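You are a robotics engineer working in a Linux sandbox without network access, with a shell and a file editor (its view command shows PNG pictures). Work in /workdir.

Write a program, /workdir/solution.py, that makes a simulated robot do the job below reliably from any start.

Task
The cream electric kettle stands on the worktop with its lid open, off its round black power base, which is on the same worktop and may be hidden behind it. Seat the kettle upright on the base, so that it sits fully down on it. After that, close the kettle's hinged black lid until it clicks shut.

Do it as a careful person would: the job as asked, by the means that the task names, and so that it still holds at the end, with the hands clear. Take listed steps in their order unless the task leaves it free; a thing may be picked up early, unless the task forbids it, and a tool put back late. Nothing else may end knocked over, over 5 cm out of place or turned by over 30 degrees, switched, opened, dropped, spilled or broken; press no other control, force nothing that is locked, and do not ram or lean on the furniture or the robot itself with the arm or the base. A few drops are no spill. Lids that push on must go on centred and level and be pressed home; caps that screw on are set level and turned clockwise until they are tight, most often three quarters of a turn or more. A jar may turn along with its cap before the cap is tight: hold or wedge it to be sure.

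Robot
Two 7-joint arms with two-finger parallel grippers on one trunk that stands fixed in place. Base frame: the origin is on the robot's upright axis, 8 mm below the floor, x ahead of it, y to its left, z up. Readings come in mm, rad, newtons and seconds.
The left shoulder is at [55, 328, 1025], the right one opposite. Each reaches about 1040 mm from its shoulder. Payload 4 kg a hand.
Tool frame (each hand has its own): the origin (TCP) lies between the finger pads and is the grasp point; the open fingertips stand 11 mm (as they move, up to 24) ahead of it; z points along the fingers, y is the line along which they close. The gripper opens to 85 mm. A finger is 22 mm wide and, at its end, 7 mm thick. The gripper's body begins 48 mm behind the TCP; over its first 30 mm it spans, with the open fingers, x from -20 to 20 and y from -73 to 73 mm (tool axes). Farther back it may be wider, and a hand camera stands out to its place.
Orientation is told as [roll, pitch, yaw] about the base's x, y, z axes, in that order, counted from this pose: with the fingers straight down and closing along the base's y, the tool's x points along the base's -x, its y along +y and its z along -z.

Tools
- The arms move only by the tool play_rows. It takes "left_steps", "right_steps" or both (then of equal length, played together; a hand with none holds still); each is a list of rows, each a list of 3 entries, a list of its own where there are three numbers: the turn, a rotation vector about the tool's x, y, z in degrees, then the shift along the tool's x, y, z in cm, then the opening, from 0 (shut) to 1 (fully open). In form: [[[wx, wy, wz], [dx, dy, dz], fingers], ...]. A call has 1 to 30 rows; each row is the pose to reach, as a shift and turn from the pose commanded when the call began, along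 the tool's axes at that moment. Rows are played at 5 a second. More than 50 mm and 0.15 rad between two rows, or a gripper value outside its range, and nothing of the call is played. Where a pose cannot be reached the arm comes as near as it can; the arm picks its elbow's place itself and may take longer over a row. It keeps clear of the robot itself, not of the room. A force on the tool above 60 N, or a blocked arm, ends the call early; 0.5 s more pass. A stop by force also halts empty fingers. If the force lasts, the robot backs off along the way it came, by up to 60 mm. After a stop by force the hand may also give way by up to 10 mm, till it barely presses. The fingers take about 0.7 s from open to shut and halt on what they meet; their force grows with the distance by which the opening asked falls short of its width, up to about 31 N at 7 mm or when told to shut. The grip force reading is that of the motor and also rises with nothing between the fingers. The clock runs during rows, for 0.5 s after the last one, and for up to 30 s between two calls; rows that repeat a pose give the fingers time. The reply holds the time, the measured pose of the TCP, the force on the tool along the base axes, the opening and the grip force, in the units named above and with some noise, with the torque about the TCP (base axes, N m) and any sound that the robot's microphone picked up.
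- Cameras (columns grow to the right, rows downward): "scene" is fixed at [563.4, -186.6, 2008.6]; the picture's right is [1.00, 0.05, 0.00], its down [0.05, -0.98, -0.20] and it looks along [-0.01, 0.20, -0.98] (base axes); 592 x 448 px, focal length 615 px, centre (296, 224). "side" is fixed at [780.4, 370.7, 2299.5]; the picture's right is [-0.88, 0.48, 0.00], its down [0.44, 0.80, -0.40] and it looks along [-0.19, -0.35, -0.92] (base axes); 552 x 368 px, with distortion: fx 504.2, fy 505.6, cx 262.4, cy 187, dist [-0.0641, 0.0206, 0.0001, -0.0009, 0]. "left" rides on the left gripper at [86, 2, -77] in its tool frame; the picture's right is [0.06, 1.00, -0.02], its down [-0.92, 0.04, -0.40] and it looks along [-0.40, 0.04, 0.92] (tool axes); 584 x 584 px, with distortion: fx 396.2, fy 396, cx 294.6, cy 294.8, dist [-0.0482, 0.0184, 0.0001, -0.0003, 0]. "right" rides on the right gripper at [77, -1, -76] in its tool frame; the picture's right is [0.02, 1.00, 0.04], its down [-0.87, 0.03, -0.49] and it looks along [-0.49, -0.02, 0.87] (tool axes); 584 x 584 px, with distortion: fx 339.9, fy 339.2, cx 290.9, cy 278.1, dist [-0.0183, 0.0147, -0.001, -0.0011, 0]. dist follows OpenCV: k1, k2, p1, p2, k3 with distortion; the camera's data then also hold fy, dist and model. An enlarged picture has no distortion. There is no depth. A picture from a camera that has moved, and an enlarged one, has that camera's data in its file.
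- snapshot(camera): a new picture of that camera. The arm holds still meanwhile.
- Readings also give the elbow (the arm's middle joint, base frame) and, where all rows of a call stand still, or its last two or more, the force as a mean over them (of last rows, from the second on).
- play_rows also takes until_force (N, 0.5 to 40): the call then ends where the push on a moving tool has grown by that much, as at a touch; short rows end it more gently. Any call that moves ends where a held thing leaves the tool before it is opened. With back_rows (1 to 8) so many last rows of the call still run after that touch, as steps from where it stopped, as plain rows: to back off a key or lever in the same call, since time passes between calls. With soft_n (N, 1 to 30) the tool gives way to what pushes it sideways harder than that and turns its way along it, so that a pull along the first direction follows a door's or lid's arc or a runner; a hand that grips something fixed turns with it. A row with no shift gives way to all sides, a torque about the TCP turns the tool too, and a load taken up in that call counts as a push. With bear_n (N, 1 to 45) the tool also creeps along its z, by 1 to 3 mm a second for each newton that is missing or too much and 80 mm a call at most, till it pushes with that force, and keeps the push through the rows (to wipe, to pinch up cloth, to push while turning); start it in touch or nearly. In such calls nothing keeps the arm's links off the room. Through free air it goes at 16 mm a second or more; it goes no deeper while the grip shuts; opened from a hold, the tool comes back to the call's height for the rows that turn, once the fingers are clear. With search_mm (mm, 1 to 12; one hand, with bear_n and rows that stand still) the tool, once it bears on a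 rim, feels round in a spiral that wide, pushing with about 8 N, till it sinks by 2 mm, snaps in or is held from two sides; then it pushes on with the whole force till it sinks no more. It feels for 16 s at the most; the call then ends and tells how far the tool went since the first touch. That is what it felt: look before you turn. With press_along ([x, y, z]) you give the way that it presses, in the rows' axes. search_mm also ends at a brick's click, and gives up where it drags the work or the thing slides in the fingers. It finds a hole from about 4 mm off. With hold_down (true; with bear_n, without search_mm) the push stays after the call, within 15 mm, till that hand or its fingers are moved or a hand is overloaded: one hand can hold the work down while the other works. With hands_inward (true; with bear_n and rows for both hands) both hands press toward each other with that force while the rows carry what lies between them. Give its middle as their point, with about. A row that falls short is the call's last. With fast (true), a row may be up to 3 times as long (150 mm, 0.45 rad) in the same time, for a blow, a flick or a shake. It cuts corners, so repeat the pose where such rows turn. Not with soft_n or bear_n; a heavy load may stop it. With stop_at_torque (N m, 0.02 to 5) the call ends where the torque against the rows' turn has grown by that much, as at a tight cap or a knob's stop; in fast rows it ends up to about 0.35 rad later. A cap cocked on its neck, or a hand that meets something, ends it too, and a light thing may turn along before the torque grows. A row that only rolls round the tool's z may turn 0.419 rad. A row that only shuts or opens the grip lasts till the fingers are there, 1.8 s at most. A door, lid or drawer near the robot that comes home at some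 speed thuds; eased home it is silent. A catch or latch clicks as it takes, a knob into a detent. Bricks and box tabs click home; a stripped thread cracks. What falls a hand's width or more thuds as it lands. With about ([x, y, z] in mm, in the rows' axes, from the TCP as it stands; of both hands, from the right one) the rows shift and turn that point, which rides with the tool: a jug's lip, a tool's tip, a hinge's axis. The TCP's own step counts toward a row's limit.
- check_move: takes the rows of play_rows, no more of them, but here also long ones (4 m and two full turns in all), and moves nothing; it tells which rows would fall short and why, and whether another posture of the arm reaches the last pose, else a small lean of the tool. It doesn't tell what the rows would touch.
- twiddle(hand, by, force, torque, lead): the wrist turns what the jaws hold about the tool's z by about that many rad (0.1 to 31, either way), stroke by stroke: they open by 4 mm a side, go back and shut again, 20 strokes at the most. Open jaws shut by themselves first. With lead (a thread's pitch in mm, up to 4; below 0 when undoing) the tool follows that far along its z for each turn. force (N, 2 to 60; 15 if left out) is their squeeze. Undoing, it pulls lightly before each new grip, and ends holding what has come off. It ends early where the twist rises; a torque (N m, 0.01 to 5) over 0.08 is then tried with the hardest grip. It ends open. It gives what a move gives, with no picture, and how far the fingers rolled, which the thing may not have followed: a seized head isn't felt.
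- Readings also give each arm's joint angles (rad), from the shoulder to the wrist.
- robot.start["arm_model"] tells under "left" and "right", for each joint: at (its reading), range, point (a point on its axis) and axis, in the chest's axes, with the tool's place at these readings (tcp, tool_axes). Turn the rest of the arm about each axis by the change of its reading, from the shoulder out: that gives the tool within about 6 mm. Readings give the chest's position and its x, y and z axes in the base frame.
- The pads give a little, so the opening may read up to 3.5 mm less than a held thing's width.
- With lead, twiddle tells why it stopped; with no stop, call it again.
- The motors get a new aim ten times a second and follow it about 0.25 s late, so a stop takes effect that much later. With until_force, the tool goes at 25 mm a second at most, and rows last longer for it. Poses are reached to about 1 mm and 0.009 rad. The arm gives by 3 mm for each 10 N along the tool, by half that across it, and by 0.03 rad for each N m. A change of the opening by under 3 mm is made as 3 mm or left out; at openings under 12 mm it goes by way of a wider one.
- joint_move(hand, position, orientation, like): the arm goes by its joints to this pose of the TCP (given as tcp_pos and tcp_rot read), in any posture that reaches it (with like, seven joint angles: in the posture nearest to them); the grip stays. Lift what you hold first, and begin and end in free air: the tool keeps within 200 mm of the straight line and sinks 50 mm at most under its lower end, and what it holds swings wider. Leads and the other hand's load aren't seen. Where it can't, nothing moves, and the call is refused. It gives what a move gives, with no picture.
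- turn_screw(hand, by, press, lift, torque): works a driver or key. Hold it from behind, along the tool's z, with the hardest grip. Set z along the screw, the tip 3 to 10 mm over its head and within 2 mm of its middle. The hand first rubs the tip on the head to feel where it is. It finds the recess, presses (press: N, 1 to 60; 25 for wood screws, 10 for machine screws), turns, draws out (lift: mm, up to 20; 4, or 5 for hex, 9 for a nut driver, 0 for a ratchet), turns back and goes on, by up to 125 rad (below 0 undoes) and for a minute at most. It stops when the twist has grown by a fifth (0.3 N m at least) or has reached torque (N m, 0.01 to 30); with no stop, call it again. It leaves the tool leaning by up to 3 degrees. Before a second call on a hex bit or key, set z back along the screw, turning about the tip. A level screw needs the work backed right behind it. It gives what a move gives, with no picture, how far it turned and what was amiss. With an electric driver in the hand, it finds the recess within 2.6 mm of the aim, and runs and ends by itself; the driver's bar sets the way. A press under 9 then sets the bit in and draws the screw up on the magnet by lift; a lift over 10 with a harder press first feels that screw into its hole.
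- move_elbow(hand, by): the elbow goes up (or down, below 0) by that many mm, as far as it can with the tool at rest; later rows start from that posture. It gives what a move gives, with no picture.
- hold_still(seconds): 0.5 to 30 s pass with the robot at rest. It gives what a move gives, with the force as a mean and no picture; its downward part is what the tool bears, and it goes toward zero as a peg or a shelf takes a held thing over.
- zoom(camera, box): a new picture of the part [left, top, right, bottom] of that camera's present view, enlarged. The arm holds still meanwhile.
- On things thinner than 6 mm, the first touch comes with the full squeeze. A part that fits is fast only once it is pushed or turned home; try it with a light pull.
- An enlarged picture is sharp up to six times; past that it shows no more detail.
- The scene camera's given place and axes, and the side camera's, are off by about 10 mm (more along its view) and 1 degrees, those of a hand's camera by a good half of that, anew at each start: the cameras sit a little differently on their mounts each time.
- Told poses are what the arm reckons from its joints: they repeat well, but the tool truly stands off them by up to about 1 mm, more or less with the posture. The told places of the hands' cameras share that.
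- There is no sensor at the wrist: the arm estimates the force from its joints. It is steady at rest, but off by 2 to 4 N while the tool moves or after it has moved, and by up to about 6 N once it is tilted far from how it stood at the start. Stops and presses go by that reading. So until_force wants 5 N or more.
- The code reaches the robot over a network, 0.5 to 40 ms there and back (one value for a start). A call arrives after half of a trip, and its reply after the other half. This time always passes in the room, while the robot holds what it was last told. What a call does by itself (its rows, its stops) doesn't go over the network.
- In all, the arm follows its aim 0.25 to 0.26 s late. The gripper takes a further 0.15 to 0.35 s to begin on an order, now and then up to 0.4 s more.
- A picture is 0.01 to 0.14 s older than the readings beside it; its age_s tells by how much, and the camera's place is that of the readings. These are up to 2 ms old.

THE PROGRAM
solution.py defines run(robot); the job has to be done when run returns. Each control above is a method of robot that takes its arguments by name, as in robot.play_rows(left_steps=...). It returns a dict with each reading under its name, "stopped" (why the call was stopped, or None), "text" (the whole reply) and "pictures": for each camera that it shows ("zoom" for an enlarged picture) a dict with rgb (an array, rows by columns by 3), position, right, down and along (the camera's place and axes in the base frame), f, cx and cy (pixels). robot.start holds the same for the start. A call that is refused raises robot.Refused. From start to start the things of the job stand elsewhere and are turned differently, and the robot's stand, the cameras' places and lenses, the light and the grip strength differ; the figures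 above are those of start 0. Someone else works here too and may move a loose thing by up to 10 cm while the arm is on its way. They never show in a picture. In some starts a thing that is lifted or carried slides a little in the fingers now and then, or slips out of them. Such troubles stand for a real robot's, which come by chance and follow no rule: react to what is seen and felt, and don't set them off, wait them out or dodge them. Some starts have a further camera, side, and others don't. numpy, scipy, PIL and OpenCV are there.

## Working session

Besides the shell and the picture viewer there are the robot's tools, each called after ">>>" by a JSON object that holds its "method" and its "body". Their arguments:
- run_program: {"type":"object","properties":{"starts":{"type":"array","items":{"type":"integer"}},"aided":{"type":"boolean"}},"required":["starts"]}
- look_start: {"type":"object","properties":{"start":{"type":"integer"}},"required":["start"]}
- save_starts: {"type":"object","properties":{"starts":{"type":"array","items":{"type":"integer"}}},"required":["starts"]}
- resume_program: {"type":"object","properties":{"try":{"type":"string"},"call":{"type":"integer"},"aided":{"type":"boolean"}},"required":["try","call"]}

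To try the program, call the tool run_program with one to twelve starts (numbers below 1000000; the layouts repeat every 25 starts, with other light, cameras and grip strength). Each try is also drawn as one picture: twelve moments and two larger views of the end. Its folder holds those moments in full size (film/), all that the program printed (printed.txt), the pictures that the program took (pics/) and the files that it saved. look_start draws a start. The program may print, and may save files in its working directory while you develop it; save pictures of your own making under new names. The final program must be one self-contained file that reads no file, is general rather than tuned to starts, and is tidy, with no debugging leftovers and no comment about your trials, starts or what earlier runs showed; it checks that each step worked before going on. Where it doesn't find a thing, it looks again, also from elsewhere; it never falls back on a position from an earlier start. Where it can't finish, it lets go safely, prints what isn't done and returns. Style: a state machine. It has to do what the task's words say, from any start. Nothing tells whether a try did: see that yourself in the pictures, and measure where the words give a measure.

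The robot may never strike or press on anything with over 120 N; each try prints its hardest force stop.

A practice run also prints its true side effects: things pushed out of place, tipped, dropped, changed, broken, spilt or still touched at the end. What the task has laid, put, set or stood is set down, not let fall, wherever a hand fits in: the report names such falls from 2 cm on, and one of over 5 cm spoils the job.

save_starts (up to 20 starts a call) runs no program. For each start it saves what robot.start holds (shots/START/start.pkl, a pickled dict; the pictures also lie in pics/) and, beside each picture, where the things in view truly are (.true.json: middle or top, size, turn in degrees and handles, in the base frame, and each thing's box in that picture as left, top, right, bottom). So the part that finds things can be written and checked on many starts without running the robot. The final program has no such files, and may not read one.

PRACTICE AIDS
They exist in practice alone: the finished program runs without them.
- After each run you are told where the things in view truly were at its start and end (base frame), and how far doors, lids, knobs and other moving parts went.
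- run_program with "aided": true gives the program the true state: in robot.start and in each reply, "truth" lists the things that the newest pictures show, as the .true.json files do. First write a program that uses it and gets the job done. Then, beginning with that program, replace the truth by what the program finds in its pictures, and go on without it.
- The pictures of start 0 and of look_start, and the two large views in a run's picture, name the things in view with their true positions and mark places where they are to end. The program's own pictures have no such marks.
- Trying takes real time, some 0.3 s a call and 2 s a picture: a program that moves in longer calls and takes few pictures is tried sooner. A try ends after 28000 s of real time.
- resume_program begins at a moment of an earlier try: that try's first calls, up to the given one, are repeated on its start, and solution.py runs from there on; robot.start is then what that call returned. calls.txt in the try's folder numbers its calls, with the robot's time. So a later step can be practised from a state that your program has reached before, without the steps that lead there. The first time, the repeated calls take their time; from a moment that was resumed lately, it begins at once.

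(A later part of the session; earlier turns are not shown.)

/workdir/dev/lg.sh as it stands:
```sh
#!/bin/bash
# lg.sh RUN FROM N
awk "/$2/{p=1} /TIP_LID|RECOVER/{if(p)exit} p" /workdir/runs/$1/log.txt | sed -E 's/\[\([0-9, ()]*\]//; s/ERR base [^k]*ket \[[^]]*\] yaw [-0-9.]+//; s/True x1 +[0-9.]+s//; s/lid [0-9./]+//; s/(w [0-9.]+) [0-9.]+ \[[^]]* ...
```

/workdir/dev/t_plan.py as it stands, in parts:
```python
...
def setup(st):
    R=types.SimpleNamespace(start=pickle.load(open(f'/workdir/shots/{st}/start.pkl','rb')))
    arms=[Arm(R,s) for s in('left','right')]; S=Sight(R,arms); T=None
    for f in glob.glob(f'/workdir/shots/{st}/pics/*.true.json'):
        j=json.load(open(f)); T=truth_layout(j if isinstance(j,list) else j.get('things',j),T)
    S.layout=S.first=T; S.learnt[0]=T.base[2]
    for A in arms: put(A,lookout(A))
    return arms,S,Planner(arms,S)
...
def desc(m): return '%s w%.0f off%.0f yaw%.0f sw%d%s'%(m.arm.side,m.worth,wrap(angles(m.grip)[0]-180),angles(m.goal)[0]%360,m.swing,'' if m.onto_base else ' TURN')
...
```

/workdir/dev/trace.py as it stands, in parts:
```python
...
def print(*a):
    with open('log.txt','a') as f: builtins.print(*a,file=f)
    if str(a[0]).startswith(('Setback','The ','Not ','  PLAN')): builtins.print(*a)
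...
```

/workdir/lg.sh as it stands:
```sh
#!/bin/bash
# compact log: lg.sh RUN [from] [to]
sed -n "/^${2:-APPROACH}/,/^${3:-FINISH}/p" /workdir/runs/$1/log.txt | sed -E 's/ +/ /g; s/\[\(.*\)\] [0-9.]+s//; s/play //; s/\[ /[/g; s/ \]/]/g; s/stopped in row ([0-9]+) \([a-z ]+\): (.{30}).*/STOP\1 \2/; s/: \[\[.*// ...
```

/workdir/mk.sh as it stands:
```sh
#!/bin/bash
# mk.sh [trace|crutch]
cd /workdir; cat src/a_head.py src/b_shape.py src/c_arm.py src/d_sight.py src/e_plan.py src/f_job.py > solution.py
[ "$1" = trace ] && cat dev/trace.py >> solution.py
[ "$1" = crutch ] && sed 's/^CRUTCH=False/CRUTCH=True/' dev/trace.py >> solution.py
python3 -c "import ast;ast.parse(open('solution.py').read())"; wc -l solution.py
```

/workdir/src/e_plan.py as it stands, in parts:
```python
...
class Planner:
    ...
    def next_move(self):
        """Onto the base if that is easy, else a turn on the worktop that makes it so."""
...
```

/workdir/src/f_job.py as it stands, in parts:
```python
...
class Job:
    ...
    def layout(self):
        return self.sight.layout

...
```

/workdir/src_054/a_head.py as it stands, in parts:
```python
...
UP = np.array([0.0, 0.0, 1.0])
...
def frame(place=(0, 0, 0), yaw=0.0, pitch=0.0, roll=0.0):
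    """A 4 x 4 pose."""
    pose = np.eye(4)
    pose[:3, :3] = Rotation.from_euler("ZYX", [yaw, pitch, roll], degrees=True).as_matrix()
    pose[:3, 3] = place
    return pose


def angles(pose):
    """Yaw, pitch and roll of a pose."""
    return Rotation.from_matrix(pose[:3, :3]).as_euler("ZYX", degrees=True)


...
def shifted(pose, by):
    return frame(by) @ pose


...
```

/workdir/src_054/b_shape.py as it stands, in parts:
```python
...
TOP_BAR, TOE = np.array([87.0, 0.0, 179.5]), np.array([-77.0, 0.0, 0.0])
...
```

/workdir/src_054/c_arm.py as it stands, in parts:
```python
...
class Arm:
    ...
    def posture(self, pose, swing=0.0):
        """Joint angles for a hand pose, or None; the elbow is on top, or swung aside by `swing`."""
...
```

```bash
cd /workdir && dev/lg.sh 055_start458388 CARRY 50 | grep -v "^CARRY"
```

```text
    play left 173.6 [723.3, 178.2, 1143.2] F [2.2, 1.1, -9.2] w 28.8    
  look 0   lean 0.5/0  byaw 98.0 [891.  67.] off [-253.7   57.2   50.2]
    play left 176.5 [749.6, 183.8, 1139.7] F [0.2, 2.3, -9.6] w 27.5    
  look 1   lean 0.8/1  byaw 98.0 [891.  67.] off [-204.9   39.    45.6]
    play left 179.6 [772.3, 183.7, 1139.9] F [-1.1, 1.4, -8.7] w 27.5    
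  look 2   lean 0.1/0  byaw 98.0 [891.  67.] off [-155.9   20.1   46.8]
    play left 182.5 [789.0, 171.6, 1140.7] F [-3.0, 0.7, -8.1] w 28.2    
  look 3   lean 4.1/4  byaw 98.0 [891.  67.] off [-107.2   11.1   40.9]
    play left 184.9 [789.6, 184.1, 1138.8] F [-2.0, -0.5, -8.6] w 28.2    
  look 4   lean 0.4/1  byaw 98.0 [891.  67.] off [-106.3   12.7   45.3]
    play left 188.0 [805.0, 151.1, 1140.3] F [-3.1, 1.7, -8.4] w 28.2    
  look 5   lean 0.3/0  byaw 98.0 [891.  67.] off [-57.4 -18.   47. ]
    play left 195.5 [847.8, 140.0, 1139.8] F [-4.1, 0.9, -7.5] w 28.2    
  look 6   lean 0.4/0  byaw 98.0 [891.  67.] off [-13.9 -27.6  45.8]
    play left 198.1 [891.4, 125.6, 1139.7] F [-3.9, 1.7, -8.0] w 28.2    
  look 7   lean 0.7/1  byaw 98.0 [891.  67.] off [ 27.5 -43.4  45.8]
CLEAR_CORD
    play left 201.3 [884.1, 134.4, 1116.4] F [-4.8, 1.2, -3.3] w 28.2    
  look 8   lean 0.3/0  byaw 98.0 [891.  67.] off [ 23.7 -35.5  23.6]
    play left 204.3 [871.4, 156.1, 1107.8] F [-2.5, -0.2, -6.2] w 28.2    
  look 9   lean 3.4/3  byaw 98.0 [891.  67.] off [ 16.  -22.9  22.1]
    play left 207.2 [864.6, 169.3, 1112.1] F [-3.3, -0.5, -7.8] w 28.2    
  look 10   lean 2.9/3  byaw 98.0 [891.  67.] off [  6.5 -10.1  26. ]
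    play left 209.7 [857.7, 181.7, 1110.1] F [-2.0, -0.7, -8.8] w 28.2    
  look 11   lean 4.1/4  byaw 95.0 [891.  70.] off [ 2.  -3.6 26.4]
LOWER
    play left 212.3 [864.4, 177.3, 1108.9] F [-3.3, 0.0, -4.7] w 28.2    
  look 12   lean 0.5/0  byaw 95.0 [891.  71.] off [ 1.3 -0.6 18.6]
RELEASE
    play left 216.0 [864.6, 177.0, 1107.2] F [-4.1, 0.7, 0.8] w 38.7    
    play left 219.3 [865.7, 156.1, 1115.3] F [-3.8, -0.1, -0.6] w 38.7    
    play left 220.8 [865.6, 156.1, 1115.3] F [-3.7, -0.1, -0.5] w 49.6    
    play left 225.6 [770.4, 124.3, 1114.9] F [-3.5, 1.0, -0.6] w 49.6    
  look 13   lean 0.1/0  byaw 95.0 [891.  71.] off [ 3.5 -1.1 17.6]
PRESS_LID
    play left 235.4 [770.3, 124.4, 1114.9] F [-4.6, -0.4, 0.9] w 0.0    
  look 14   lean 0.1/0  byaw 95.0 [891.  71.] off [ 3.8 -0.9 17.1]
  look 15   lean 0.1/0  byaw 95.0 [891.  71.] off [ 3.6 -1.2 17. ]
  look 16   lean 0.2/0  byaw 95.0 [891.  71.] off [ 3.7 -0.9 17. ]
  look 17   lean 0.1/0  byaw 95.0 [891.  71.] off [ 4.2 -0.6 16.6]
    play left 252.6 [892.2, 57.1, 1176.5] F [-2.5, -0.8, 7.1] w 0.0    
```

```bash
cd /workdir && export OMP_NUM_THREADS=1 && cat > dev/t_stop.py <<'E'
__name__='x'
exec(open('/workdir/dev/t_plan.py').read())
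for st in range(25):
    arms,S,P=setup(st); m=P.next_move(); k=S.layout.kettle; r=[]
    for dr in (0,4,8,14,20):
        g=frame(TOP_BAR,pitch=dr)@frame(-TOP_BAR)@m.grip; level=shifted(k,12*UP)
        r.append(next((v for v in range(0,41,10) if m.arm.posture(level@frame(TOE,v*m.arm.sign)@frame(-TOE)@g) is not None),None))
    print(st,'yaw %.0f'%angles(k)[0],desc(m),r,flush=True)
E
python3 dev/t_stop.py
```

```text
0 yaw 153 left w34 off-70 yaw177 sw0 [0, 0, 0, 0, 0]
1 yaw -10 left w23 off94 yaw105 sw60 [0, 0, 10, 10, 20]
2 yaw 9 left w29 off82 yaw105 sw45 [0, 0, 10, 10, 20]
3 yaw -5 left w13 off104 yaw75 sw0 TURN [0, 0, 10, 20, 20]
4 yaw -165 left w38 off-82 yaw195 sw0 [0, 0, 0, 0, 0]
5 yaw 152 right w25 off94 yaw114 sw30 [0, 0, 0, 0, 0]
6 yaw -155 left w29 off-94 yaw204 sw0 [0, 0, 0, 0, 0]
7 yaw 175 right w40 off70 yaw141 sw0 [0, 0, 0, 0, 0]
8 yaw 166 left w41 off-70 yaw186 sw0 [0, 0, 0, 0, 0]
9 yaw -10 left w8 off110 yaw90 sw0 TURN [0, 10, 10, 20, 0]
10 yaw 176 left w41 off-70 yaw195 sw0 [0, 0, 0, 0, 0]
11 yaw -151 left w28 off-94 yaw213 sw0 [0, 0, 0, 0, 0]
12 yaw 165 left w39 off-70 yaw186 sw-30 [0, 0, 0, 0, 0]
13 yaw 1 left w27 off94 yaw105 sw0 [0, 0, 10, 20, 20]
14 yaw 2 left w17 off94 yaw90 sw0 TURN [0, 0, 0, 10, 10]
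15 yaw 13 left w24 off82 yaw105 sw30 [0, 0, 10, 10, 20]
16 yaw 8 left w21 off82 yaw90 sw0 TURN [0, 0, 0, 10, 10]
17 yaw 25 left w39 off70 yaw132 sw0 [0, 0, 0, 0, 10]
18 yaw -3 left w15 off94 yaw105 sw45 [0, 10, 10, 20, 30]
19 yaw 10 left w36 off82 yaw141 sw0 [0, 0, 0, 0, 0]
20 yaw 17 left w36 off82 yaw123 sw0 [0, 0, 0, 0, 10]
21 yaw 37 left w40 off70 yaw141 sw0 [0, 0, 0, 0, 0]
22 yaw 21 left w36 off82 yaw123 sw0 [0, 0, 0, 0, 0]
23 yaw -145 right w40 off-70 yaw204 sw0 [0, 0, 0, 0, 0]
24 yaw -7 left w20 off94 yaw105 sw60 [0, 10, 10, 20, 20]
```

```bash
cd /workdir && ./mk.sh && awk 'length>120' solution.py | wc -l && grep -n "open(\|pickle\|truth\|print(" solution.py; python3 -m pyflakes solution.py 2>&1 | head; cp solution.py dev/solution_056.py; rm -rf src_056; cp -r src src_056
```

```text
1320 solution.py
0
1317:            print("Setback in %s: %s" % (state.__name__, trouble))
1319:    print("The kettle is seated on its base." if job.seated else "Not done: the kettle is not seated on its base.")
1320:    print("The lid is shut." if job.shut else "Not done: the lid has not clicked shut.")
python3.13: No module named pyflakes
```

>>> {"method": "run_program", "body": {"starts": [739228,441820,247658,783652,664513,940933,75710,1969,936922,519632,207038,689223]}}

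```text
start 739228: the program ran to its end; ended at 641 s after 450 calls; force stops 0; side effects: none; picture: runs/056_start739228/film.png
truly, at the start (base frame, mm): kettle middle [672.0, -66.0, 998.0], turned -5.0 degrees; kettle base top [978.0, -108.0, 917.0], turned 71.0 degrees; kettle lid middle [693.0, -67.0, 1157.0], turned to 82.0 degrees (shut 0.0, open 82.0); towel warmer door middle [658.0, -477.0, 1099.0], turned to 0.0 degrees (shut 0.0, open 110.0); sponge middle [622.0, 172.0, 917.0]; kettle switch middle [687.0, -164.0, 922.0], turned to -0.0 degrees (shut 0.0, open 14.0)
truly, at the end (base frame, mm): kettle middle [962.0, -81.0, 1014.0], turned 123.0 degrees; kettle lid middle [977.0, -105.0, 1115.0], turned to -0.0 degrees (shut 0.0, open 82.0); towel warmer door middle [658.0, -477.0, 1099.0], turned to 0.0 degrees (shut 0.0, open 110.0); sponge middle [622.0, 172.0, 917.0]; dish cloth middle [814.0, -495.0, 1241.0], its own corners [[696.0, -344.0, 1242.0], [664.0, -603.0, 1242.0], [924.0, -639.0, 1241.0], [957.0, -381.0, 1243.0]], 100% lying open
truly, parts that move: kettle lid turns from 0 (shut) to 82 (open) degrees: 82 at the start, -0 to 82 on the way, -0 at the end; towel warmer door turns from 0 (shut) to 110 (open) degrees: 0 at the start, 0 to 0 on the way, 0 at the end; kettle switch turns from 0 (shut) to 14 (open) degrees: -0 at the start, -0 to -0 on the way, 0 at the end; soap dispenser pump slides from 0 (shut) to 13 (open) mm: -0 at the start, -0 to -0 on the way, -0 at the end
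Setback in carry: the kettle could not be brought over its place
The kettle is seated on its base.
The lid is shut.

start 441820: the program ran to its end; ended at 232 s after 137 calls; force stops 0; side effects: none; picture: runs/056_start441820/film.png
truly, at the start (base frame, mm): kettle middle [638.0, 74.0, 1012.0], turned 17.0 degrees; kettle base top [893.0, 82.0, 931.0], turned 19.0 degrees; kettle lid middle [659.0, 80.0, 1171.0], turned to 82.0 degrees (shut 0.0, open 82.0); sponge middle [528.0, 227.0, 931.0]; towel warmer door middle [706.0, -357.0, 1114.0], turned to 0.0 degrees (shut 0.0, open 110.0); towel warmer switch middle [713.0, -506.0, 949.0], turned to -7.0 degrees (shut -7.0, open 7.0)
truly, at the end (base frame, mm): kettle middle [877.0, 108.0, 1028.0], turned 123.0 degrees; kettle lid middle [892.0, 85.0, 1129.0], turned to -0.0 degrees (shut 0.0, open 82.0); towel warmer door middle [706.0, -357.0, 1114.0], turned to 0.0 degrees (shut 0.0, open 110.0); sponge middle [528.0, 227.0, 931.0]; dish cloth middle [862.0, -349.0, 1255.0], its own corners [[722.0, -220.0, 1256.0], [731.0, -480.0, 1256.0], [994.0, -474.0, 1256.0], [985.0, -214.0, 1257.0]], 100% lying open
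truly, parts that move: kettle lid turns from 0 (shut) to 82 (open) degrees: 82 at the start, -0 to 82 on the way, -0 at the end; towel warmer door turns from 0 (shut) to 110 (open) degrees: 0 at the start, 0 to 0 on the way, 0 at the end; towel warmer switch turns from -7 (shut) to 7 (open) degrees: -7 at the start, -7 to -7 on the way, -7 at the end; tap spout turns from 0 (shut) to 60 (open) degrees: 0 at the start, 0 to 0 on the way, 0 at the end; kettle switch turns from 0 (shut) to 14 (open) degrees: -0 at the start, -0 to -0 on the way, 0 at the end; soap dispenser pump slides from 0 (shut) to 13 (open) mm: -0 at the start, -0 to -0 on the way, -0 at the end
The kettle is seated on its base.
The lid is shut.

start 247658: the program ran to its end; ended at 247 s after 177 calls; force stops 0; side effects: none; picture: runs/056_start247658/film.png
truly, at the start (base frame, mm): kettle middle [579.0, -15.0, 1005.0], turned 166.0 degrees; kettle base top [850.0, -46.0, 924.0], turned -4.0 degrees; kettle lid middle [558.0, -11.0, 1163.0], turned to 82.0 degrees (shut 0.0, open 82.0); towel warmer door middle [649.0, -442.0, 1106.0], turned to 0.0 degrees (shut 0.0, open 110.0); sponge middle [599.0, 182.0, 923.0]; kettle switch middle [579.0, 84.0, 929.0], turned to -0.0 degrees (shut 0.0, open 14.0); towel warmer switch middle [639.0, -591.0, 941.0], turned to -7.0 degrees (shut -7.0, open 7.0)
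truly, at the end (base frame, mm): kettle middle [818.0, -50.0, 1021.0], turned -174.0 degrees; kettle base top [850.0, -46.0, 924.0], turned -4.0 degrees; kettle lid middle [846.0, -47.0, 1122.0], turned to -0.0 degrees (shut 0.0, open 82.0); towel warmer door middle [649.0, -442.0, 1106.0], turned to 0.0 degrees (shut 0.0, open 110.0); sponge middle [599.0, 182.0, 923.0]; dish cloth middle [805.0, -454.0, 1248.0], its own corners [[681.0, -308.0, 1248.0], [660.0, -568.0, 1248.0], [921.0, -593.0, 1248.0], [943.0, -334.0, 1250.0]], 100% lying open
truly, parts that move: kettle lid turns from 0 (shut) to 82 (open) degrees: 82 at the start, -0 to 82 on the way, -0 at the end; towel warmer door turns from 0 (shut) to 110 (open) degrees: 0 at the start, 0 to 0 on the way, 0 at the end; kettle switch turns from 0 (shut) to 14 (open) degrees: -0 at the start, -0 to -0 on the way, 0 at the end; towel warmer switch turns from -7 (shut) to 7 (open) degrees: -7 at the start, -7 to -7 on the way, -7 at the end; tap spout turns from 0 (shut) to 60 (open) degrees: 0 at the start, 0 to 0 on the way, 0 at the end; soap dispenser pump slides from 0 (shut) to 13 (open) mm: -0 at the start, -0 to -0 on the way, -0 at the end
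The kettle is seated on its base.
The lid is shut.

start 783652: the program ran to its end; ended at 249 s after 152 calls; force stops 0; side effects: none; picture: runs/056_start783652/film.png
truly, at the start (base frame, mm): kettle middle [649.0, 4.0, 1012.0], turned 9.0 degrees; kettle base top [943.0, 23.0, 930.0], turned -59.0 degrees; kettle lid middle [671.0, 7.0, 1170.0], turned to 82.0 degrees (shut 0.0, open 82.0); towel warmer door middle [704.0, -411.0, 1113.0], turned to 0.0 degrees (shut 0.0, open 110.0); sponge middle [517.0, 217.0, 930.0]; kettle switch middle [687.0, -88.0, 936.0], turned to -0.0 degrees (shut 0.0, open 14.0); dish cloth middle [860.0, -399.0, 1254.0], its own corners [[716.0, -274.0, 1255.0], [733.0, -534.0, 1255.0], [995.0, -520.0, 1255.0], [978.0, -261.0, 1257.0]], 100% lying open; top right counter drawer middle [724.0, -437.0, 792.0], slid to 0.0 (shut 0.0, open 475.0)
truly, at the end (base frame, mm): kettle middle [932.0, 52.0, 1028.0], turned 114.0 degrees; kettle base top [943.0, 23.0, 930.0], turned -59.0 degrees; kettle lid middle [943.0, 26.0, 1128.0], turned to -0.0 degrees (shut 0.0, open 82.0); towel warmer door middle [704.0, -411.0, 1113.0], turned to 0.0 degrees (shut 0.0, open 110.0); sponge middle [517.0, 217.0, 930.0]; dish cloth middle [860.0, -399.0, 1254.0], its own corners [[716.0, -274.0, 1255.0], [733.0, -534.0, 1255.0], [995.0, -520.0, 1255.0], [978.0, -261.0, 1257.0]], 100% lying open
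truly, parts that move: kettle lid turns from 0 (shut) to 82 (open) degrees: 82 at the start, -0 to 82 on the way, -0 at the end; towel warmer door turns from 0 (shut) to 110 (open) degrees: 0 at the start, 0 to 0 on the way, 0 at the end; kettle switch turns from 0 (shut) to 14 (open) degrees: -0 at the start, -0 to -0 on the way, 0 at the end; top right counter drawer slides from 0 (shut) to 475 (open) mm: 0 at the start, 0 to 0 on the way, 0 at the end; tap spout turns from 0 (shut) to 60 (open) degrees: 0 at the start, 0 to 0 on the way, 0 at the end; soap dispenser pump slides from 0 (shut) to 12 (open) mm: -0 at the start, -0 to -0 on the way, -0 at the end; tap lever turns from 0 (shut) to 40 (open) degrees: 0 at the start, 0 to 0 on the way, 0 at the end
The kettle is seated on its base.
The lid is shut.

start 664513: the program ran to its end; ended at 524 s after 396 calls; force stops 0; side effects: none; picture: runs/056_start664513/film.png
truly, at the start (base frame, mm): kettle middle [651.0, 84.0, 1017.0], turned 1.0 degrees; kettle base top [891.0, 67.0, 936.0], turned -172.0 degrees; kettle lid middle [673.0, 85.0, 1176.0], turned to 82.0 degrees (shut 0.0, open 82.0); towel warmer door middle [694.0, -361.0, 1118.0], turned to 0.0 degrees (shut 0.0, open 110.0); sponge middle [523.0, 265.0, 936.0]; dish cloth middle [850.0, -354.0, 1260.0], its own corners [[710.0, -224.0, 1261.0], [719.0, -484.0, 1261.0], [981.0, -479.0, 1260.0], [973.0, -219.0, 1262.0]], 100% lying open; top right counter drawer middle [713.0, -387.0, 797.0], slid to 0.0 (shut 0.0, open 475.0); kettle switch middle [677.0, -12.0, 941.0], turned to -0.0 degrees (shut 0.0, open 14.0)
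truly, at the end (base frame, mm): kettle middle [831.0, 133.0, 1033.0], turned 141.0 degrees; kettle base top [854.0, 113.0, 936.0], turned 156.0 degrees; kettle lid middle [852.0, 115.0, 1134.0], turned to -0.0 degrees (shut 0.0, open 82.0); towel warmer door middle [694.0, -361.0, 1118.0], turned to 0.0 degrees (shut 0.0, open 110.0); sponge middle [523.0, 265.0, 936.0]; dish cloth middle [850.0, -354.0, 1260.0], its own corners [[710.0, -224.0, 1261.0], [719.0, -484.0, 1261.0], [981.0, -479.0, 1260.0], [973.0, -219.0, 1262.0]], 100% lying open
truly, parts that move: kettle lid turns from 0 (shut) to 82 (open) degrees: 82 at the start, -0 to 82 on the way, -0 at the end; towel warmer door turns from 0 (shut) to 110 (open) degrees: 0 at the start, 0 to 0 on the way, 0 at the end; top right counter drawer slides from 0 (shut) to 475 (open) mm: 0 at the start, 0 to 0 on the way, 0 at the end; kettle switch turns from 0 (shut) to 14 (open) degrees: -0 at the start, -0 to -0 on the way, 0 at the end; soap dispenser pump slides from 0 (shut) to 13 (open) mm: -0 at the start, -0 to -0 on the way, -0 at the end; tap lever turns from 0 (shut) to 40 (open) degrees: 0 at the start, 0 to 0 on the way, 0 at the end
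Setback in lower: the kettle does not sit down on its base
The kettle is seated on its base.
The lid is shut.

start 940933: the program ran to its end; ended at 245 s after 175 calls; force stops 0; side effects: none; picture: runs/056_start940933/film.png
truly, at the start (base frame, mm): kettle middle [579.0, -15.0, 1005.0], turned 166.0 degrees; kettle base top [850.0, -46.0, 924.0], turned -4.0 degrees; kettle lid middle [558.0, -11.0, 1163.0], turned to 82.0 degrees (shut 0.0, open 82.0); towel warmer door middle [649.0, -442.0, 1106.0], turned to 0.0 degrees (shut 0.0, open 110.0); sponge middle [599.0, 182.0, 923.0]; kettle switch middle [579.0, 84.0, 929.0], turned to -0.0 degrees (shut 0.0, open 14.0)
truly, at the end (base frame, mm): kettle middle [818.0, -49.0, 1021.0], turned -173.0 degrees; kettle base top [850.0, -46.0, 924.0], turned -4.0 degrees; kettle lid middle [846.0, -46.0, 1122.0], turned to -0.0 degrees (shut 0.0, open 82.0); towel warmer door middle [649.0, -442.0, 1106.0], turned to 0.0 degrees (shut 0.0, open 110.0); sponge middle [599.0, 182.0, 923.0]; dish cloth middle [805.0, -454.0, 1248.0], its own corners [[681.0, -308.0, 1248.0], [660.0, -568.0, 1248.0], [921.0, -593.0, 1248.0], [943.0, -334.0, 1250.0]], 100% lying open
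truly, parts that move: kettle lid turns from 0 (shut) to 82 (open) degrees: 82 at the start, -0 to 82 on the way, -0 at the end; towel warmer door turns from 0 (shut) to 110 (open) degrees: 0 at the start, 0 to 0 on the way, 0 at the end; kettle switch turns from 0 (shut) to 14 (open) degrees: -0 at the start, -0 to -0 on the way, 0 at the end; soap dispenser pump slides from 0 (shut) to 13 (open) mm: -0 at the start, -0 to -0 on the way, -0 at the end
The kettle is seated on its base.
The lid is shut.

start 75710: the program ran to its end; ended at 248 s after 176 calls; force stops 0; side effects: none; picture: runs/056_start75710/film.png
truly, at the start (base frame, mm): kettle middle [618.0, -2.0, 1004.0], turned 176.0 degrees; kettle base top [871.0, -14.0, 923.0], turned -1.0 degrees; kettle lid middle [596.0, 0.0, 1162.0], turned to 82.0 degrees (shut 0.0, open 82.0); towel warmer door middle [694.0, -421.0, 1105.0], turned to 0.0 degrees (shut 0.0, open 110.0); sponge middle [645.0, 214.0, 922.0]; kettle switch middle [602.0, 96.0, 928.0], turned to 0.0 degrees (shut 0.0, open 14.0)
truly, at the end (base frame, mm): kettle middle [846.0, -23.0, 1020.0], turned -165.0 degrees; kettle base top [876.0, -15.0, 923.0], turned -1.0 degrees; kettle lid middle [873.0, -17.0, 1121.0], turned to -0.0 degrees (shut 0.0, open 82.0); towel warmer door middle [694.0, -421.0, 1105.0], turned to 0.0 degrees (shut 0.0, open 110.0); sponge middle [645.0, 214.0, 922.0]
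truly, parts that move: kettle lid turns from 0 (shut) to 82 (open) degrees: 82 at the start, -0 to 82 on the way, -0 at the end; towel warmer door turns from 0 (shut) to 110 (open) degrees: 0 at the start, 0 to 0 on the way, 0 at the end; kettle switch turns from 0 (shut) to 14 (open) degrees: 0 at the start, 0 to 0 on the way, 0 at the end; tap spout turns from 0 (shut) to 60 (open) degrees: 0 at the start, 0 to 0 on the way, 0 at the end; soap dispenser pump slides from 0 (shut) to 12 (open) mm: -0 at the start, -0 to -0 on the way, -0 at the end
The kettle is seated on its base.
The lid is shut.

start 1969: the program ran to its end; ended at 243 s after 167 calls; force stops 0; side effects: none; picture: runs/056_start1969/film.png
truly, at the start (base frame, mm): kettle middle [586.0, 73.0, 1000.0], turned 10.0 degrees; kettle base top [831.0, 103.0, 919.0], turned 6.0 degrees; kettle lid middle [607.0, 77.0, 1159.0], turned to 82.0 degrees (shut 0.0, open 82.0); sponge middle [584.0, 294.0, 919.0]; towel warmer door middle [700.0, -321.0, 1102.0], turned to 0.0 degrees (shut 0.0, open 110.0); towel warmer switch middle [716.0, -470.0, 937.0], turned to -7.0 degrees (shut -7.0, open 7.0)
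truly, at the end (base frame, mm): kettle middle [807.0, 124.0, 1016.0], turned 142.0 degrees; kettle base top [831.0, 103.0, 919.0], turned 6.0 degrees; kettle lid middle [828.0, 106.0, 1117.0], turned to -0.0 degrees (shut 0.0, open 82.0); towel warmer door middle [700.0, -321.0, 1102.0], turned to 0.0 degrees (shut 0.0, open 110.0); sponge middle [584.0, 294.0, 919.0]; dish cloth middle [856.0, -306.0, 1243.0], its own corners [[710.0, -184.0, 1244.0], [732.0, -443.0, 1244.0], [994.0, -424.0, 1244.0], [972.0, -165.0, 1245.0]], 100% lying open
truly, parts that move: kettle lid turns from 0 (shut) to 82 (open) degrees: 82 at the start, -0 to 82 on the way, -0 at the end; towel warmer door turns from 0 (shut) to 110 (open) degrees: 0 at the start, 0 to 0 on the way, 0 at the end; towel warmer switch turns from -7 (shut) to 7 (open) degrees: -7 at the start, -7 to -7 on the way, -7 at the end; tap spout turns from 0 (shut) to 60 (open) degrees: 0 at the start, 0 to 0 on the way, 0 at the end; kettle switch turns from 0 (shut) to 14 (open) degrees: 0 at the start, 0 to 0 on the way, 0 at the end; soap dispenser pump slides from 0 (shut) to 13 (open) mm: -0 at the start, -0 to -0 on the way, -0 at the end
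The kettle is seated on its base.
The lid is shut.

start 936922: the program ran to its end; ended at 248 s after 166 calls; force stops 0; side effects: none; picture: runs/056_start936922/film.png
truly, at the start (base frame, mm): kettle middle [629.0, 78.0, 1012.0], turned 21.0 degrees; kettle base top [903.0, 111.0, 931.0], turned -63.0 degrees; kettle lid middle [649.0, 86.0, 1170.0], turned to 82.0 degrees (shut 0.0, open 82.0); towel warmer door middle [727.0, -329.0, 1113.0], turned to 0.0 degrees (shut 0.0, open 110.0); sponge middle [579.0, 247.0, 930.0]; dish cloth middle [883.0, -316.0, 1255.0], its own corners [[738.0, -192.0, 1255.0], [757.0, -451.0, 1255.0], [1019.0, -436.0, 1255.0], [1001.0, -177.0, 1257.0]], 100% lying open; top right counter drawer middle [748.0, -355.0, 792.0], slid to 0.0 (shut 0.0, open 475.0); kettle switch middle [686.0, -4.0, 936.0], turned to -0.0 degrees (shut 0.0, open 14.0)
truly, at the end (base frame, mm): kettle middle [888.0, 139.0, 1028.0], turned 123.0 degrees; kettle base top [903.0, 111.0, 931.0], turned -63.0 degrees; kettle lid middle [903.0, 116.0, 1129.0], turned to -0.0 degrees (shut 0.0, open 82.0); towel warmer door middle [727.0, -329.0, 1113.0], turned to 0.0 degrees (shut 0.0, open 110.0); sponge middle [579.0, 247.0, 930.0]
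truly, parts that move: kettle lid turns from 0 (shut) to 82 (open) degrees: 82 at the start, -0 to 82 on the way, -0 at the end; towel warmer door turns from 0 (shut) to 110 (open) degrees: 0 at the start, 0 to 0 on the way, 0 at the end; top right counter drawer slides from 0 (shut) to 475 (open) mm: 0 at the start, 0 to 0 on the way, 0 at the end; kettle switch turns from 0 (shut) to 14 (open) degrees: -0 at the start, -0 to -0 on the way, 0 at the end; tap spout turns from 0 (shut) to 60 (open) degrees: 0 at the start, 0 to 0 on the way, 0 at the end; towel warmer switch turns from -7 (shut) to 7 (open) degrees: -7 at the start, -7 to -7 on the way, -7 at the end; soap dispenser pump slides from 0 (shut) to 14 (open) mm: -0 at the start, -0 to -0 on the way, -0 at the end
The kettle is seated on its base.
The lid is shut.

start 519632: the program ran to its end; ended at 257 s after 171 calls; force stops 0; side effects: none; picture: runs/056_start519632/film.png
truly, at the start (base frame, mm): kettle middle [644.0, -56.0, 1016.0], turned 175.0 degrees; kettle base top [865.0, -79.0, 935.0], turned -3.0 degrees; kettle lid middle [622.0, -54.0, 1175.0], turned to 82.0 degrees (shut 0.0, open 82.0); towel warmer door middle [670.0, -477.0, 1117.0], turned to 0.0 degrees (shut 0.0, open 110.0); sponge middle [576.0, 145.0, 935.0]; kettle switch middle [629.0, 43.0, 940.0], turned to -0.0 degrees (shut 0.0, open 14.0); towel warmer switch middle [662.0, -626.0, 952.0], turned to -7.0 degrees (shut -7.0, open 7.0)
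truly, at the end (base frame, mm): kettle middle [841.0, -59.0, 1032.0], turned 141.0 degrees; kettle base top [865.0, -79.0, 935.0], turned -3.0 degrees; kettle lid middle [862.0, -77.0, 1133.0], turned to -0.0 degrees (shut 0.0, open 82.0); towel warmer door middle [670.0, -477.0, 1117.0], turned to 0.0 degrees (shut 0.0, open 110.0); sponge middle [576.0, 145.0, 935.0]
truly, parts that move: kettle lid turns from 0 (shut) to 82 (open) degrees: 82 at the start, -0 to 82 on the way, -0 at the end; towel warmer door turns from 0 (shut) to 110 (open) degrees: 0 at the start, 0 to 0 on the way, 0 at the end; kettle switch turns from 0 (shut) to 14 (open) degrees: -0 at the start, -0 to -0 on the way, 0 at the end; towel warmer switch turns from -7 (shut) to 7 (open) degrees: -7 at the start, -7 to -7 on the way, -7 at the end; soap dispenser pump slides from 0 (shut) to 14 (open) mm: -0 at the start, -0 to -0 on the way, -0 at the end
The kettle is seated on its base.
The lid is shut.

start 207038: the program ran to its end; ended at 277 s after 215 calls; force stops 0; side effects: none; picture: runs/056_start207038/film.png
truly, at the start (base frame, mm): kettle middle [651.0, 84.0, 1017.0], turned 1.0 degrees; kettle base top [891.0, 67.0, 936.0], turned -172.0 degrees; kettle lid middle [673.0, 85.0, 1176.0], turned to 82.0 degrees (shut 0.0, open 82.0); towel warmer door middle [694.0, -361.0, 1118.0], turned to 0.0 degrees (shut 0.0, open 110.0); sponge middle [523.0, 265.0, 936.0]; dish cloth middle [850.0, -354.0, 1260.0], its own corners [[710.0, -224.0, 1261.0], [719.0, -484.0, 1261.0], [981.0, -479.0, 1260.0], [973.0, -219.0, 1262.0]], 100% lying open; top right counter drawer middle [713.0, -387.0, 797.0], slid to 0.0 (shut 0.0, open 475.0); kettle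 switch middle [677.0, -12.0, 941.0], turned to -0.0 degrees (shut 0.0, open 14.0)
truly, at the end (base frame, mm): kettle middle [886.0, 100.0, 1033.0], turned 105.0 degrees; kettle base top [891.0, 71.0, 936.0], turned -175.0 degrees; kettle lid middle [893.0, 73.0, 1134.0], turned to -0.0 degrees (shut 0.0, open 82.0); towel warmer door middle [694.0, -361.0, 1118.0], turned to 0.0 degrees (shut 0.0, open 110.0); sponge middle [523.0, 265.0, 936.0]; dish cloth middle [850.0, -354.0, 1260.0], its own corners [[710.0, -224.0, 1261.0], [719.0, -484.0, 1261.0], [981.0, -479.0, 1260.0], [973.0, -219.0, 1262.0]], 100% lying open
truly, parts that move: kettle lid turns from 0 (shut) to 82 (open) degrees: 82 at the start, -0 to 82 on the way, -0 at the end; towel warmer door turns from 0 (shut) to 110 (open) degrees: 0 at the start, 0 to 0 on the way, 0 at the end; top right counter drawer slides from 0 (shut) to 475 (open) mm: 0 at the start, 0 to 0 on the way, 0 at the end; kettle switch turns from 0 (shut) to 14 (open) degrees: -0 at the start, -0 to -0 on the way, 0 at the end; soap dispenser pump slides from 0 (shut) to 13 (open) mm: -0 at the start, -0 to -0 on the way, -0 at the end; tap lever turns from 0 (shut) to 40 (open) degrees: 0 at the start, 0 to 0 on the way, 0 at the end; tap spout turns from 0 (shut) to 60 (open) degrees: 0 at the start, 0 to 0 on the way, 0 at the end
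The kettle is seated on its base.
The lid is shut.

start 689223: the program ran to its end; ended at 224 s after 128 calls; force stops 0; side effects: none; picture: runs/056_start689223/film.png
truly, at the start (base frame, mm): kettle middle [581.0, -120.0, 1011.0], turned -145.0 degrees; kettle base top [833.0, -145.0, 929.0], turned -7.0 degrees; kettle lid middle [564.0, -133.0, 1169.0], turned to 82.0 degrees (shut 0.0, open 82.0); towel warmer door middle [613.0, -531.0, 1112.0], turned to 0.0 degrees (shut 0.0, open 110.0); sponge middle [581.0, 118.0, 929.0]; kettle switch middle [506.0, -55.0, 935.0], turned to -0.0 degrees (shut 0.0, open 14.0); towel warmer switch middle [596.0, -679.0, 947.0], turned to -7.0 degrees (shut -7.0, open 7.0)
truly, at the end (base frame, mm): kettle middle [805.0, -158.0, 1027.0], turned -156.0 degrees; kettle lid middle [830.0, -147.0, 1128.0], turned to -0.0 degrees (shut 0.0, open 82.0); towel warmer door middle [613.0, -531.0, 1112.0], turned to 0.0 degrees (shut 0.0, open 110.0); sponge middle [581.0, 118.0, 929.0]
truly, parts that move: kettle lid turns from 0 (shut) to 82 (open) degrees: 82 at the start, -0 to 82 on the way, -0 at the end; towel warmer door turns from 0 (shut) to 110 (open) degrees: 0 at the start, 0 to 0 on the way, 0 at the end; kettle switch turns from 0 (shut) to 14 (open) degrees: -0 at the start, -0 to -0 on the way, 0 at the end; towel warmer switch turns from -7 (shut) to 7 (open) degrees: -7 at the start, -7 to -7 on the way, -7 at the end; soap dispenser pump slides from 0 (shut) to 13 (open) mm: -0 at the start, -0 to -0 on the way, -0 at the end
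The kettle is seated on its base.
The lid is shut.
```

>>> {"method": "save_starts", "body": {"starts": [664513,739228]}}

```text
shots/664513: start.pkl, pics/000_scene.true.json, pics/000_right.true.json, pics/000_left.true.json, pics/000_side.true.json
shots/739228: start.pkl, pics/000_scene.true.json, pics/000_right.true.json, pics/000_left.true.json
```

```bash
cd /workdir && cat dev/t_clean.py | cut -c1-260; ls runs/056_start664513 runs/056_start664513/pics | head -12; ls runs/056_start664513/pics | wc -l
```

```text
# t_clean.py RUN TRACERUN LAST : replay the looks of a clean run from its pictures
exec(open('/workdir/dev/off.py').read())
run=sys.argv[1]; S,_=open_run(sys.argv[2])
files=iter(sorted(glob.glob(f'/workdir/runs/{run}/pics/*_zoom.png')))
groups=[]
for k,g in itertools.groupby([l.split() for l in open(f'/workdir/runs/{run}/calls.txt')],key=lambda l:l[3]):
    g=list(g)
    if k=='zoom': groups.append((int(g[0][0]),[next(files) for _ in g]))
def pic(f):
    p=json.load(open(f[:-3]+'json')); p['rgb']=cv2.imread(f)[:,:,::-1]; return p
_fit,_match=Sight.fit,Sight.match
def match(s,*a):
    m=_match(s,*a); s.ms.append(m); return m
def fit(s,views,*a):
    s.ms=[]; f=_fit(s,views,*a); M=s.ms[-len(views):]
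    close=np.concatenate([m[2] for m in M])&(abs(s.misses(views,M,f.layout))<1.5); o=np.concatenate([np.where(m[0].dark,s.shapes.owner[m[0].piece],-1) for m in M])
    s.Q.append(([(int(close[o==k].sum()),int((o==k).sum())) for k in range(3)],f.layout)); return f
Sight.fit,Sight.match=fit,match
txt=lambda L:'base %s ket %s %s lid %.0f'%(L.base,L.kettle[:3,3],angles(L.kettle),L.lid)
grip=None; standing=True; n=len(S.cameras)
for call,fs in groups:
    if call>int(sys.argv[3]): break
    P=[pic(f) for f in fs]; hands={}; balls=[]
    for c,p in zip(S.cameras,P):
        if c in S.mounts:
            arm,m=S.mounts[c]; h=hands[c]=camera_pose(p)@np.linalg.inv(m); arm.reply=dict(arm.reply); arm.reply[c+'_grip_width']=26 if grip and grip[0]==c else 50
            j=arm.posture(h); balls.append(arm.balls(j if j is not None else arm.posture(h,30)))
    E=S.layout
    if grip and np.linalg.norm(hands[grip[0]][:3,3]-grip[2][:3,3])<140 and (hands[grip[0]]@np.linalg.inv(grip[1]))[2,3]>S.learnt[0]+4: E=E._replace(kettle=hands[grip[0]]@np.linalg.inv(grip[1])); standing=False
    k=iter(range(0,len(P),n))
    def views(region):
        i=next(k,len(P)-n); return [View(c,p,S.error(S.learnt,c),np.vstack(balls),region.mean(0)) for c,p in zip(S.cameras,P[i:])]
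    S.views=views; S.Q=[]; keep=(S.learnt,S.doubt,S.layout and tuple(S.layout)); ok=S.look(E,standing)
    print(call,len(P),ok,len(S.Q),[q for q,l in S.Q if l is S.layout],txt(S.layout) if ok else '')
    if not ok or len(P)>n:
        pickle.dump(dict(P=P,balls=np.vstack(balls),E=tuple(E),keep=keep,standing=standing),open('/workdir/dev/hard_%s_%d.pkl'%(run,call),'wb'))
        print('     expected',txt(E))
        for q,l in S.Q[:4]: print('       ',q,txt(l))
    if ok:
        grip=None
        for c,h in hands.items():
            if np.linalg.norm(apply(S.layout.kettle,TOP_BAR)-h[:3,3])<40:
                g=np.linalg.inv(S.layout.kettle)@h
                if S.layout.kettle[2,3]<S.learnt[0]+3: g=frame(TOP_BAR,pitch=11)@frame(-TOP_BAR)@g
                grip=(c,g,h)
runs/056_start664513:
calls.txt
film
film.png
pics
printed.txt
solution.py

runs/056_start664513/pics:
000_left.json
000_left.png
000_right.json
496
```

```bash
cd /workdir && export OMP_NUM_THREADS=1 && (python3 dev/t_clean.py 056_start664513 ../shots/664513 400 > /tmp/a.txt 2>&1 & python3 dev/t_clean.py 056_start739228 ../shots/739228 500 > /tmp/b.txt 2>&1; wait); sed -E 's/\[\[\([0-9, ()]*\]\]//; s/ +/ /g; s/True 1//' /tmp/a.txt | cut -c1-120
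```

```text
11 4 True 2 base [896.9 70.2 912.2] ket [622.7 86.9 912.2] [0.7 0. 0. ] lid 81
21 4 True 2 base [893. 68. 917.6] ket [620. 84.6 917.6] [0.8 0. 0. ] lid 82
35 4 True 2 base [892.8 67.9 917.8] ket [620.3 84.5 917.8] [0.8 0. 0. ] lid 81
48 4 True 2 base [892.6 67.8 917.8] ket [620.2 84.4 917.8] [0.8 0. 0. ] lid 81
53 4 True 2 base [892.5 67.8 918. ] ket [620.1 84.7 918. ] [0.7 0. 0. ] lid 81
58 4 True 2 base [892.6 67.9 918. ] ket [620.2 84.6 918. ] [0.7 0. 0. ] lid 82
63 4 True 2 base [892.5 67.9 918. ] ket [620. 84.6 918. ] [0.7 0. 0. ] lid 82
71 4 True 2 base [892.7 67.8 918. ] ket [616.7 84.6 930.2] [ 0.6 1. -0. ] lid 81
76 4 True 4 base [892.7 67.9 918. ] ket [628.7 82. 956. ] [ 3.3 -7. 0.2] lid 3
81 4 True 4 base [892.7 67.8 918. ] ket [625.5 95. 966.2] [13.2 0.4 -0. ] lid 3
86 4 True 4 base [892.6 67.8 918. ] ket [677.6 84.1 964. ] [36.1 -0.1 0.1] lid 3
91 4 True 4 base [892.7 67.8 918. ] ket [731.5 71.7 965.5] [59.4 -0.4 -0.7] lid 3
96 4 True 4 base [892.5 67.7 917.9] ket [780.5 61.3 964.9] [81.9 -0.1 0.5] lid 3
101 4 True 4 base [892.2 67.7 917.9] ket [832.9 51.1 964.7] [105.3 -0.6 -0.1] lid 3
108 4 True 4 base [892. 67.3 918. ] ket [875.8 40.1 963.8] [104.8 -0.6 -0.3] lid 3
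113 4 True 4 base [892.2 66.9 918. ] ket [918.6 20.3 965.3] [105.1 0.4 0. ] lid 3
118 4 True 4 base [892. 66.6 918. ] ket [917.6 21.7 943.2] [104.9 2.7 -0.8] lid 3
123 4 True 4 base [893.1 67.5 918. ] ket [910.3 34.9 944.7] [105.3 3.4 -1. ] lid 3
128 4 True 4 base [893.7 68.8 918. ] ket [902.7 48.4 945.5] [104.8 3.4 -0.9] lid 3
133 4 True 4 base [894. 71.4 917.9] ket [897.7 61.6 944.5] [105.4 3.4 -1.1] lid 3
138 4 True 4 base [893.6 77.8 917.9] ket [894.9 71.9 943.7] [104.9 3.5 -1.2] lid 3
143 4 True 4 base [893.4 79.3 917.9] ket [894.2 75.9 937.6] [104.5 0.6 -0.3] lid 3
148 4 True 4 base [893.3 79.3 917.9] ket [894.3 76. 937.5] [104.8 0.4 -0.1] lid 3
153 4 True 4 base [893.2 82. 917.8] ket [894.2 75.5 955.3] [103.7 -0.5 -0.4] lid 3
158 4 True 4 base [893.3 82. 917.9] ket [894.1 76.7 965.1] [103.7 -0.2 0. ] lid 3
163 4 True 4 base [892.9 79.4 917.9] ket [917.9 38.6 963. ] [104.7 -0.5 0.3] lid 3
168 4 True 4 base [892.5 79.2 917.9] ket [919.2 33.8 964.7] [105.3 0.1 0.2] lid 3
173 4 True 4 base [893.1 79.8 917.9] ket [919. 36.3 942.9] [105.6 2.2 -0.8] lid 3
179 4 True 4 base [893.4 80.4 917.9] ket [910.2 50.2 942.6] [104.2 2.7 -1.2] lid 3
184 4 True 4 base [893.5 81.4 917.9] ket [904.3 65.3 943.7] [105.3 2.8 -1.3] lid 3
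189 4 True 4 base [893. 82.7 917.9] ket [894.2 79. 942.7] [104.9 2.9 -0.8] lid 3
194 4 True 4 base [893. 82.6 917.9] ket [894.4 80. 938.4] [105. 1. -0.2] lid 3
199 4 True 4 base [893.2 82.6 917.8] ket [894.5 80. 937.4] [105.1 0.2 -0.2] lid 3
210 8 True 20 base [854.9 111.7 917.9] ket [675.8 85.5 919.1] [107.6 -0.1 -0.3] lid 3
 expected base [893.2 82.6 917.8] ket [894.5 80. 937.4] [105.1 0.2 -0.2] lid 3
 [(22, 306), (49, 565), (15, 246)] base [894. 82.7 917.8] ket [938.5 68.9 929. ] [101.3 4.5 -8.2] lid 82
 [(28, 280), (36, 545), (27, 232)] base [900.6 92.3 917.8] ket [938. 67.5 926.1] [98. 3. -8.] lid 80
 [(23, 302), (48, 606), (16, 177)] base [893.9 82.7 917.8] ket [936. 68.2 927.6] [100.8 4.5 -7.2] lid 3
 [(25, 290), (51, 580), (22, 168)] base [900.4 91.7 917.9] ket [941.4 70.9 927.4] [105.3 3.3 -6.3] lid 1
227 4 True 4 base [855. 112. 918.1] ket [675.6 85.7 918.8] [107.6 0.1 -0.2] lid 3
237 4 True 4 base [854.6 112.4 917.9] ket [675.1 86.1 918.6] [107.6 0. -0.1] lid 3
251 4 True 4 base [854.6 112.6 917.8] ket [675.1 86.3 919.1] [107.7 -0. -0.1] lid 3
262 4 True 4 base [854.6 112.6 917.8] ket [675.3 86.2 918.5] [107.7 0.1 -0.1] lid 3
267 4 True 4 base [854.5 112.6 917.8] ket [675.1 86.2 918.8] [107.7 0.1 -0.1] lid 3
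272 4 True 4 base [854.4 112.6 917.9] ket [675. 86.2 918.8] [107.7 0. -0.1] lid 3
277 4 True 4 base [854.3 112.6 917.9] ket [675. 86.2 919. ] [107.7 0.1 -0.1] lid 3
282 4 True 4 base [854.3 112.6 917.9] ket [675.2 86.2 918.8] [107.8 0.1 -0.2] lid 3
290 4 True 4 base [854.2 112.6 918. ] ket [677.1 82.9 932. ] [107.2 1. -0.5] lid 3
295 4 True 4 base [854.2 112.6 918. ] ket [677.4 81.9 965.2] [107.1 0.3 -0.1] lid 3
300 4 True 4 base [854.2 112.6 918. ] ket [729.4 52.7 967.7] [123.6 1.5 0.4] lid 3
305 4 True 4 base [854.4 112.3 918. ] ket [764. 41.9 956.5] [135.9 -6.7 -1.4] lid 2
310 4 True 4 base [854.3 112.4 918. ] ket [767. 41. 964.9] [135.9 0.6 -0.2] lid 3
318 4 True 4 base [854.2 112.3 918. ] ket [812.8 59.6 965.8] [138. 0.2 -0.3] lid 4
323 4 True 4 base [854.2 112.1 918.1] ket [856.9 77.8 964.8] [140.9 -0.1 0.1] lid 4
328 4 True 4 base [854.3 112.1 918.1] ket [857. 79.6 944.9] [141.1 2.3 2.2] lid 4
333 4 True 4 base [854.2 112. 918.1] ket [855.8 93.7 944.7] [141.1 2.6 2.5] lid 4
338 4 True 4 base [854.3 113. 918.1] ket [854.9 107.1 944.4] [141. 2.8 2.5] lid 4
343 4 True 4 base [854.3 113.7 918.2] ket [855.8 113.9 934.6] [141. 0.2 -0.3] lid 4
351 4 True 4 base [854.1 113.7 918.3] ket [855.6 113.8 934.7] [141.1 0.1 -0.2] lid 3
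360 4 True 4 base [854. 113.8 918.4] ket [855.3 113.8 934.9] [141.2 0. -0.2] lid 3
365 4 True 4 base [854. 113.9 918.5] ket [855.1 113.8 934.9] [141.1 -0. -0.1] lid 3
370 4 True 4 base [853.8 113.8 918.6] ket [855.2 113.6 935. ] [141.1 0.1 -0.2] lid 3
375 4 True 4 base [853.8 113.8 918.7] ket [855.2 113.6 934.9] [141.2 0.1 -0.1] lid 3
382 4 True 4 base [853.7 113.9 918.8] ket [855. 113.5 934.8] [141.1 0. -0.1] lid 0
393 4 True 4 base [853.8 113.5 918.8] ket [855.1 113.3 935. ] [141.1 0.1 -0.1] lid 0
```

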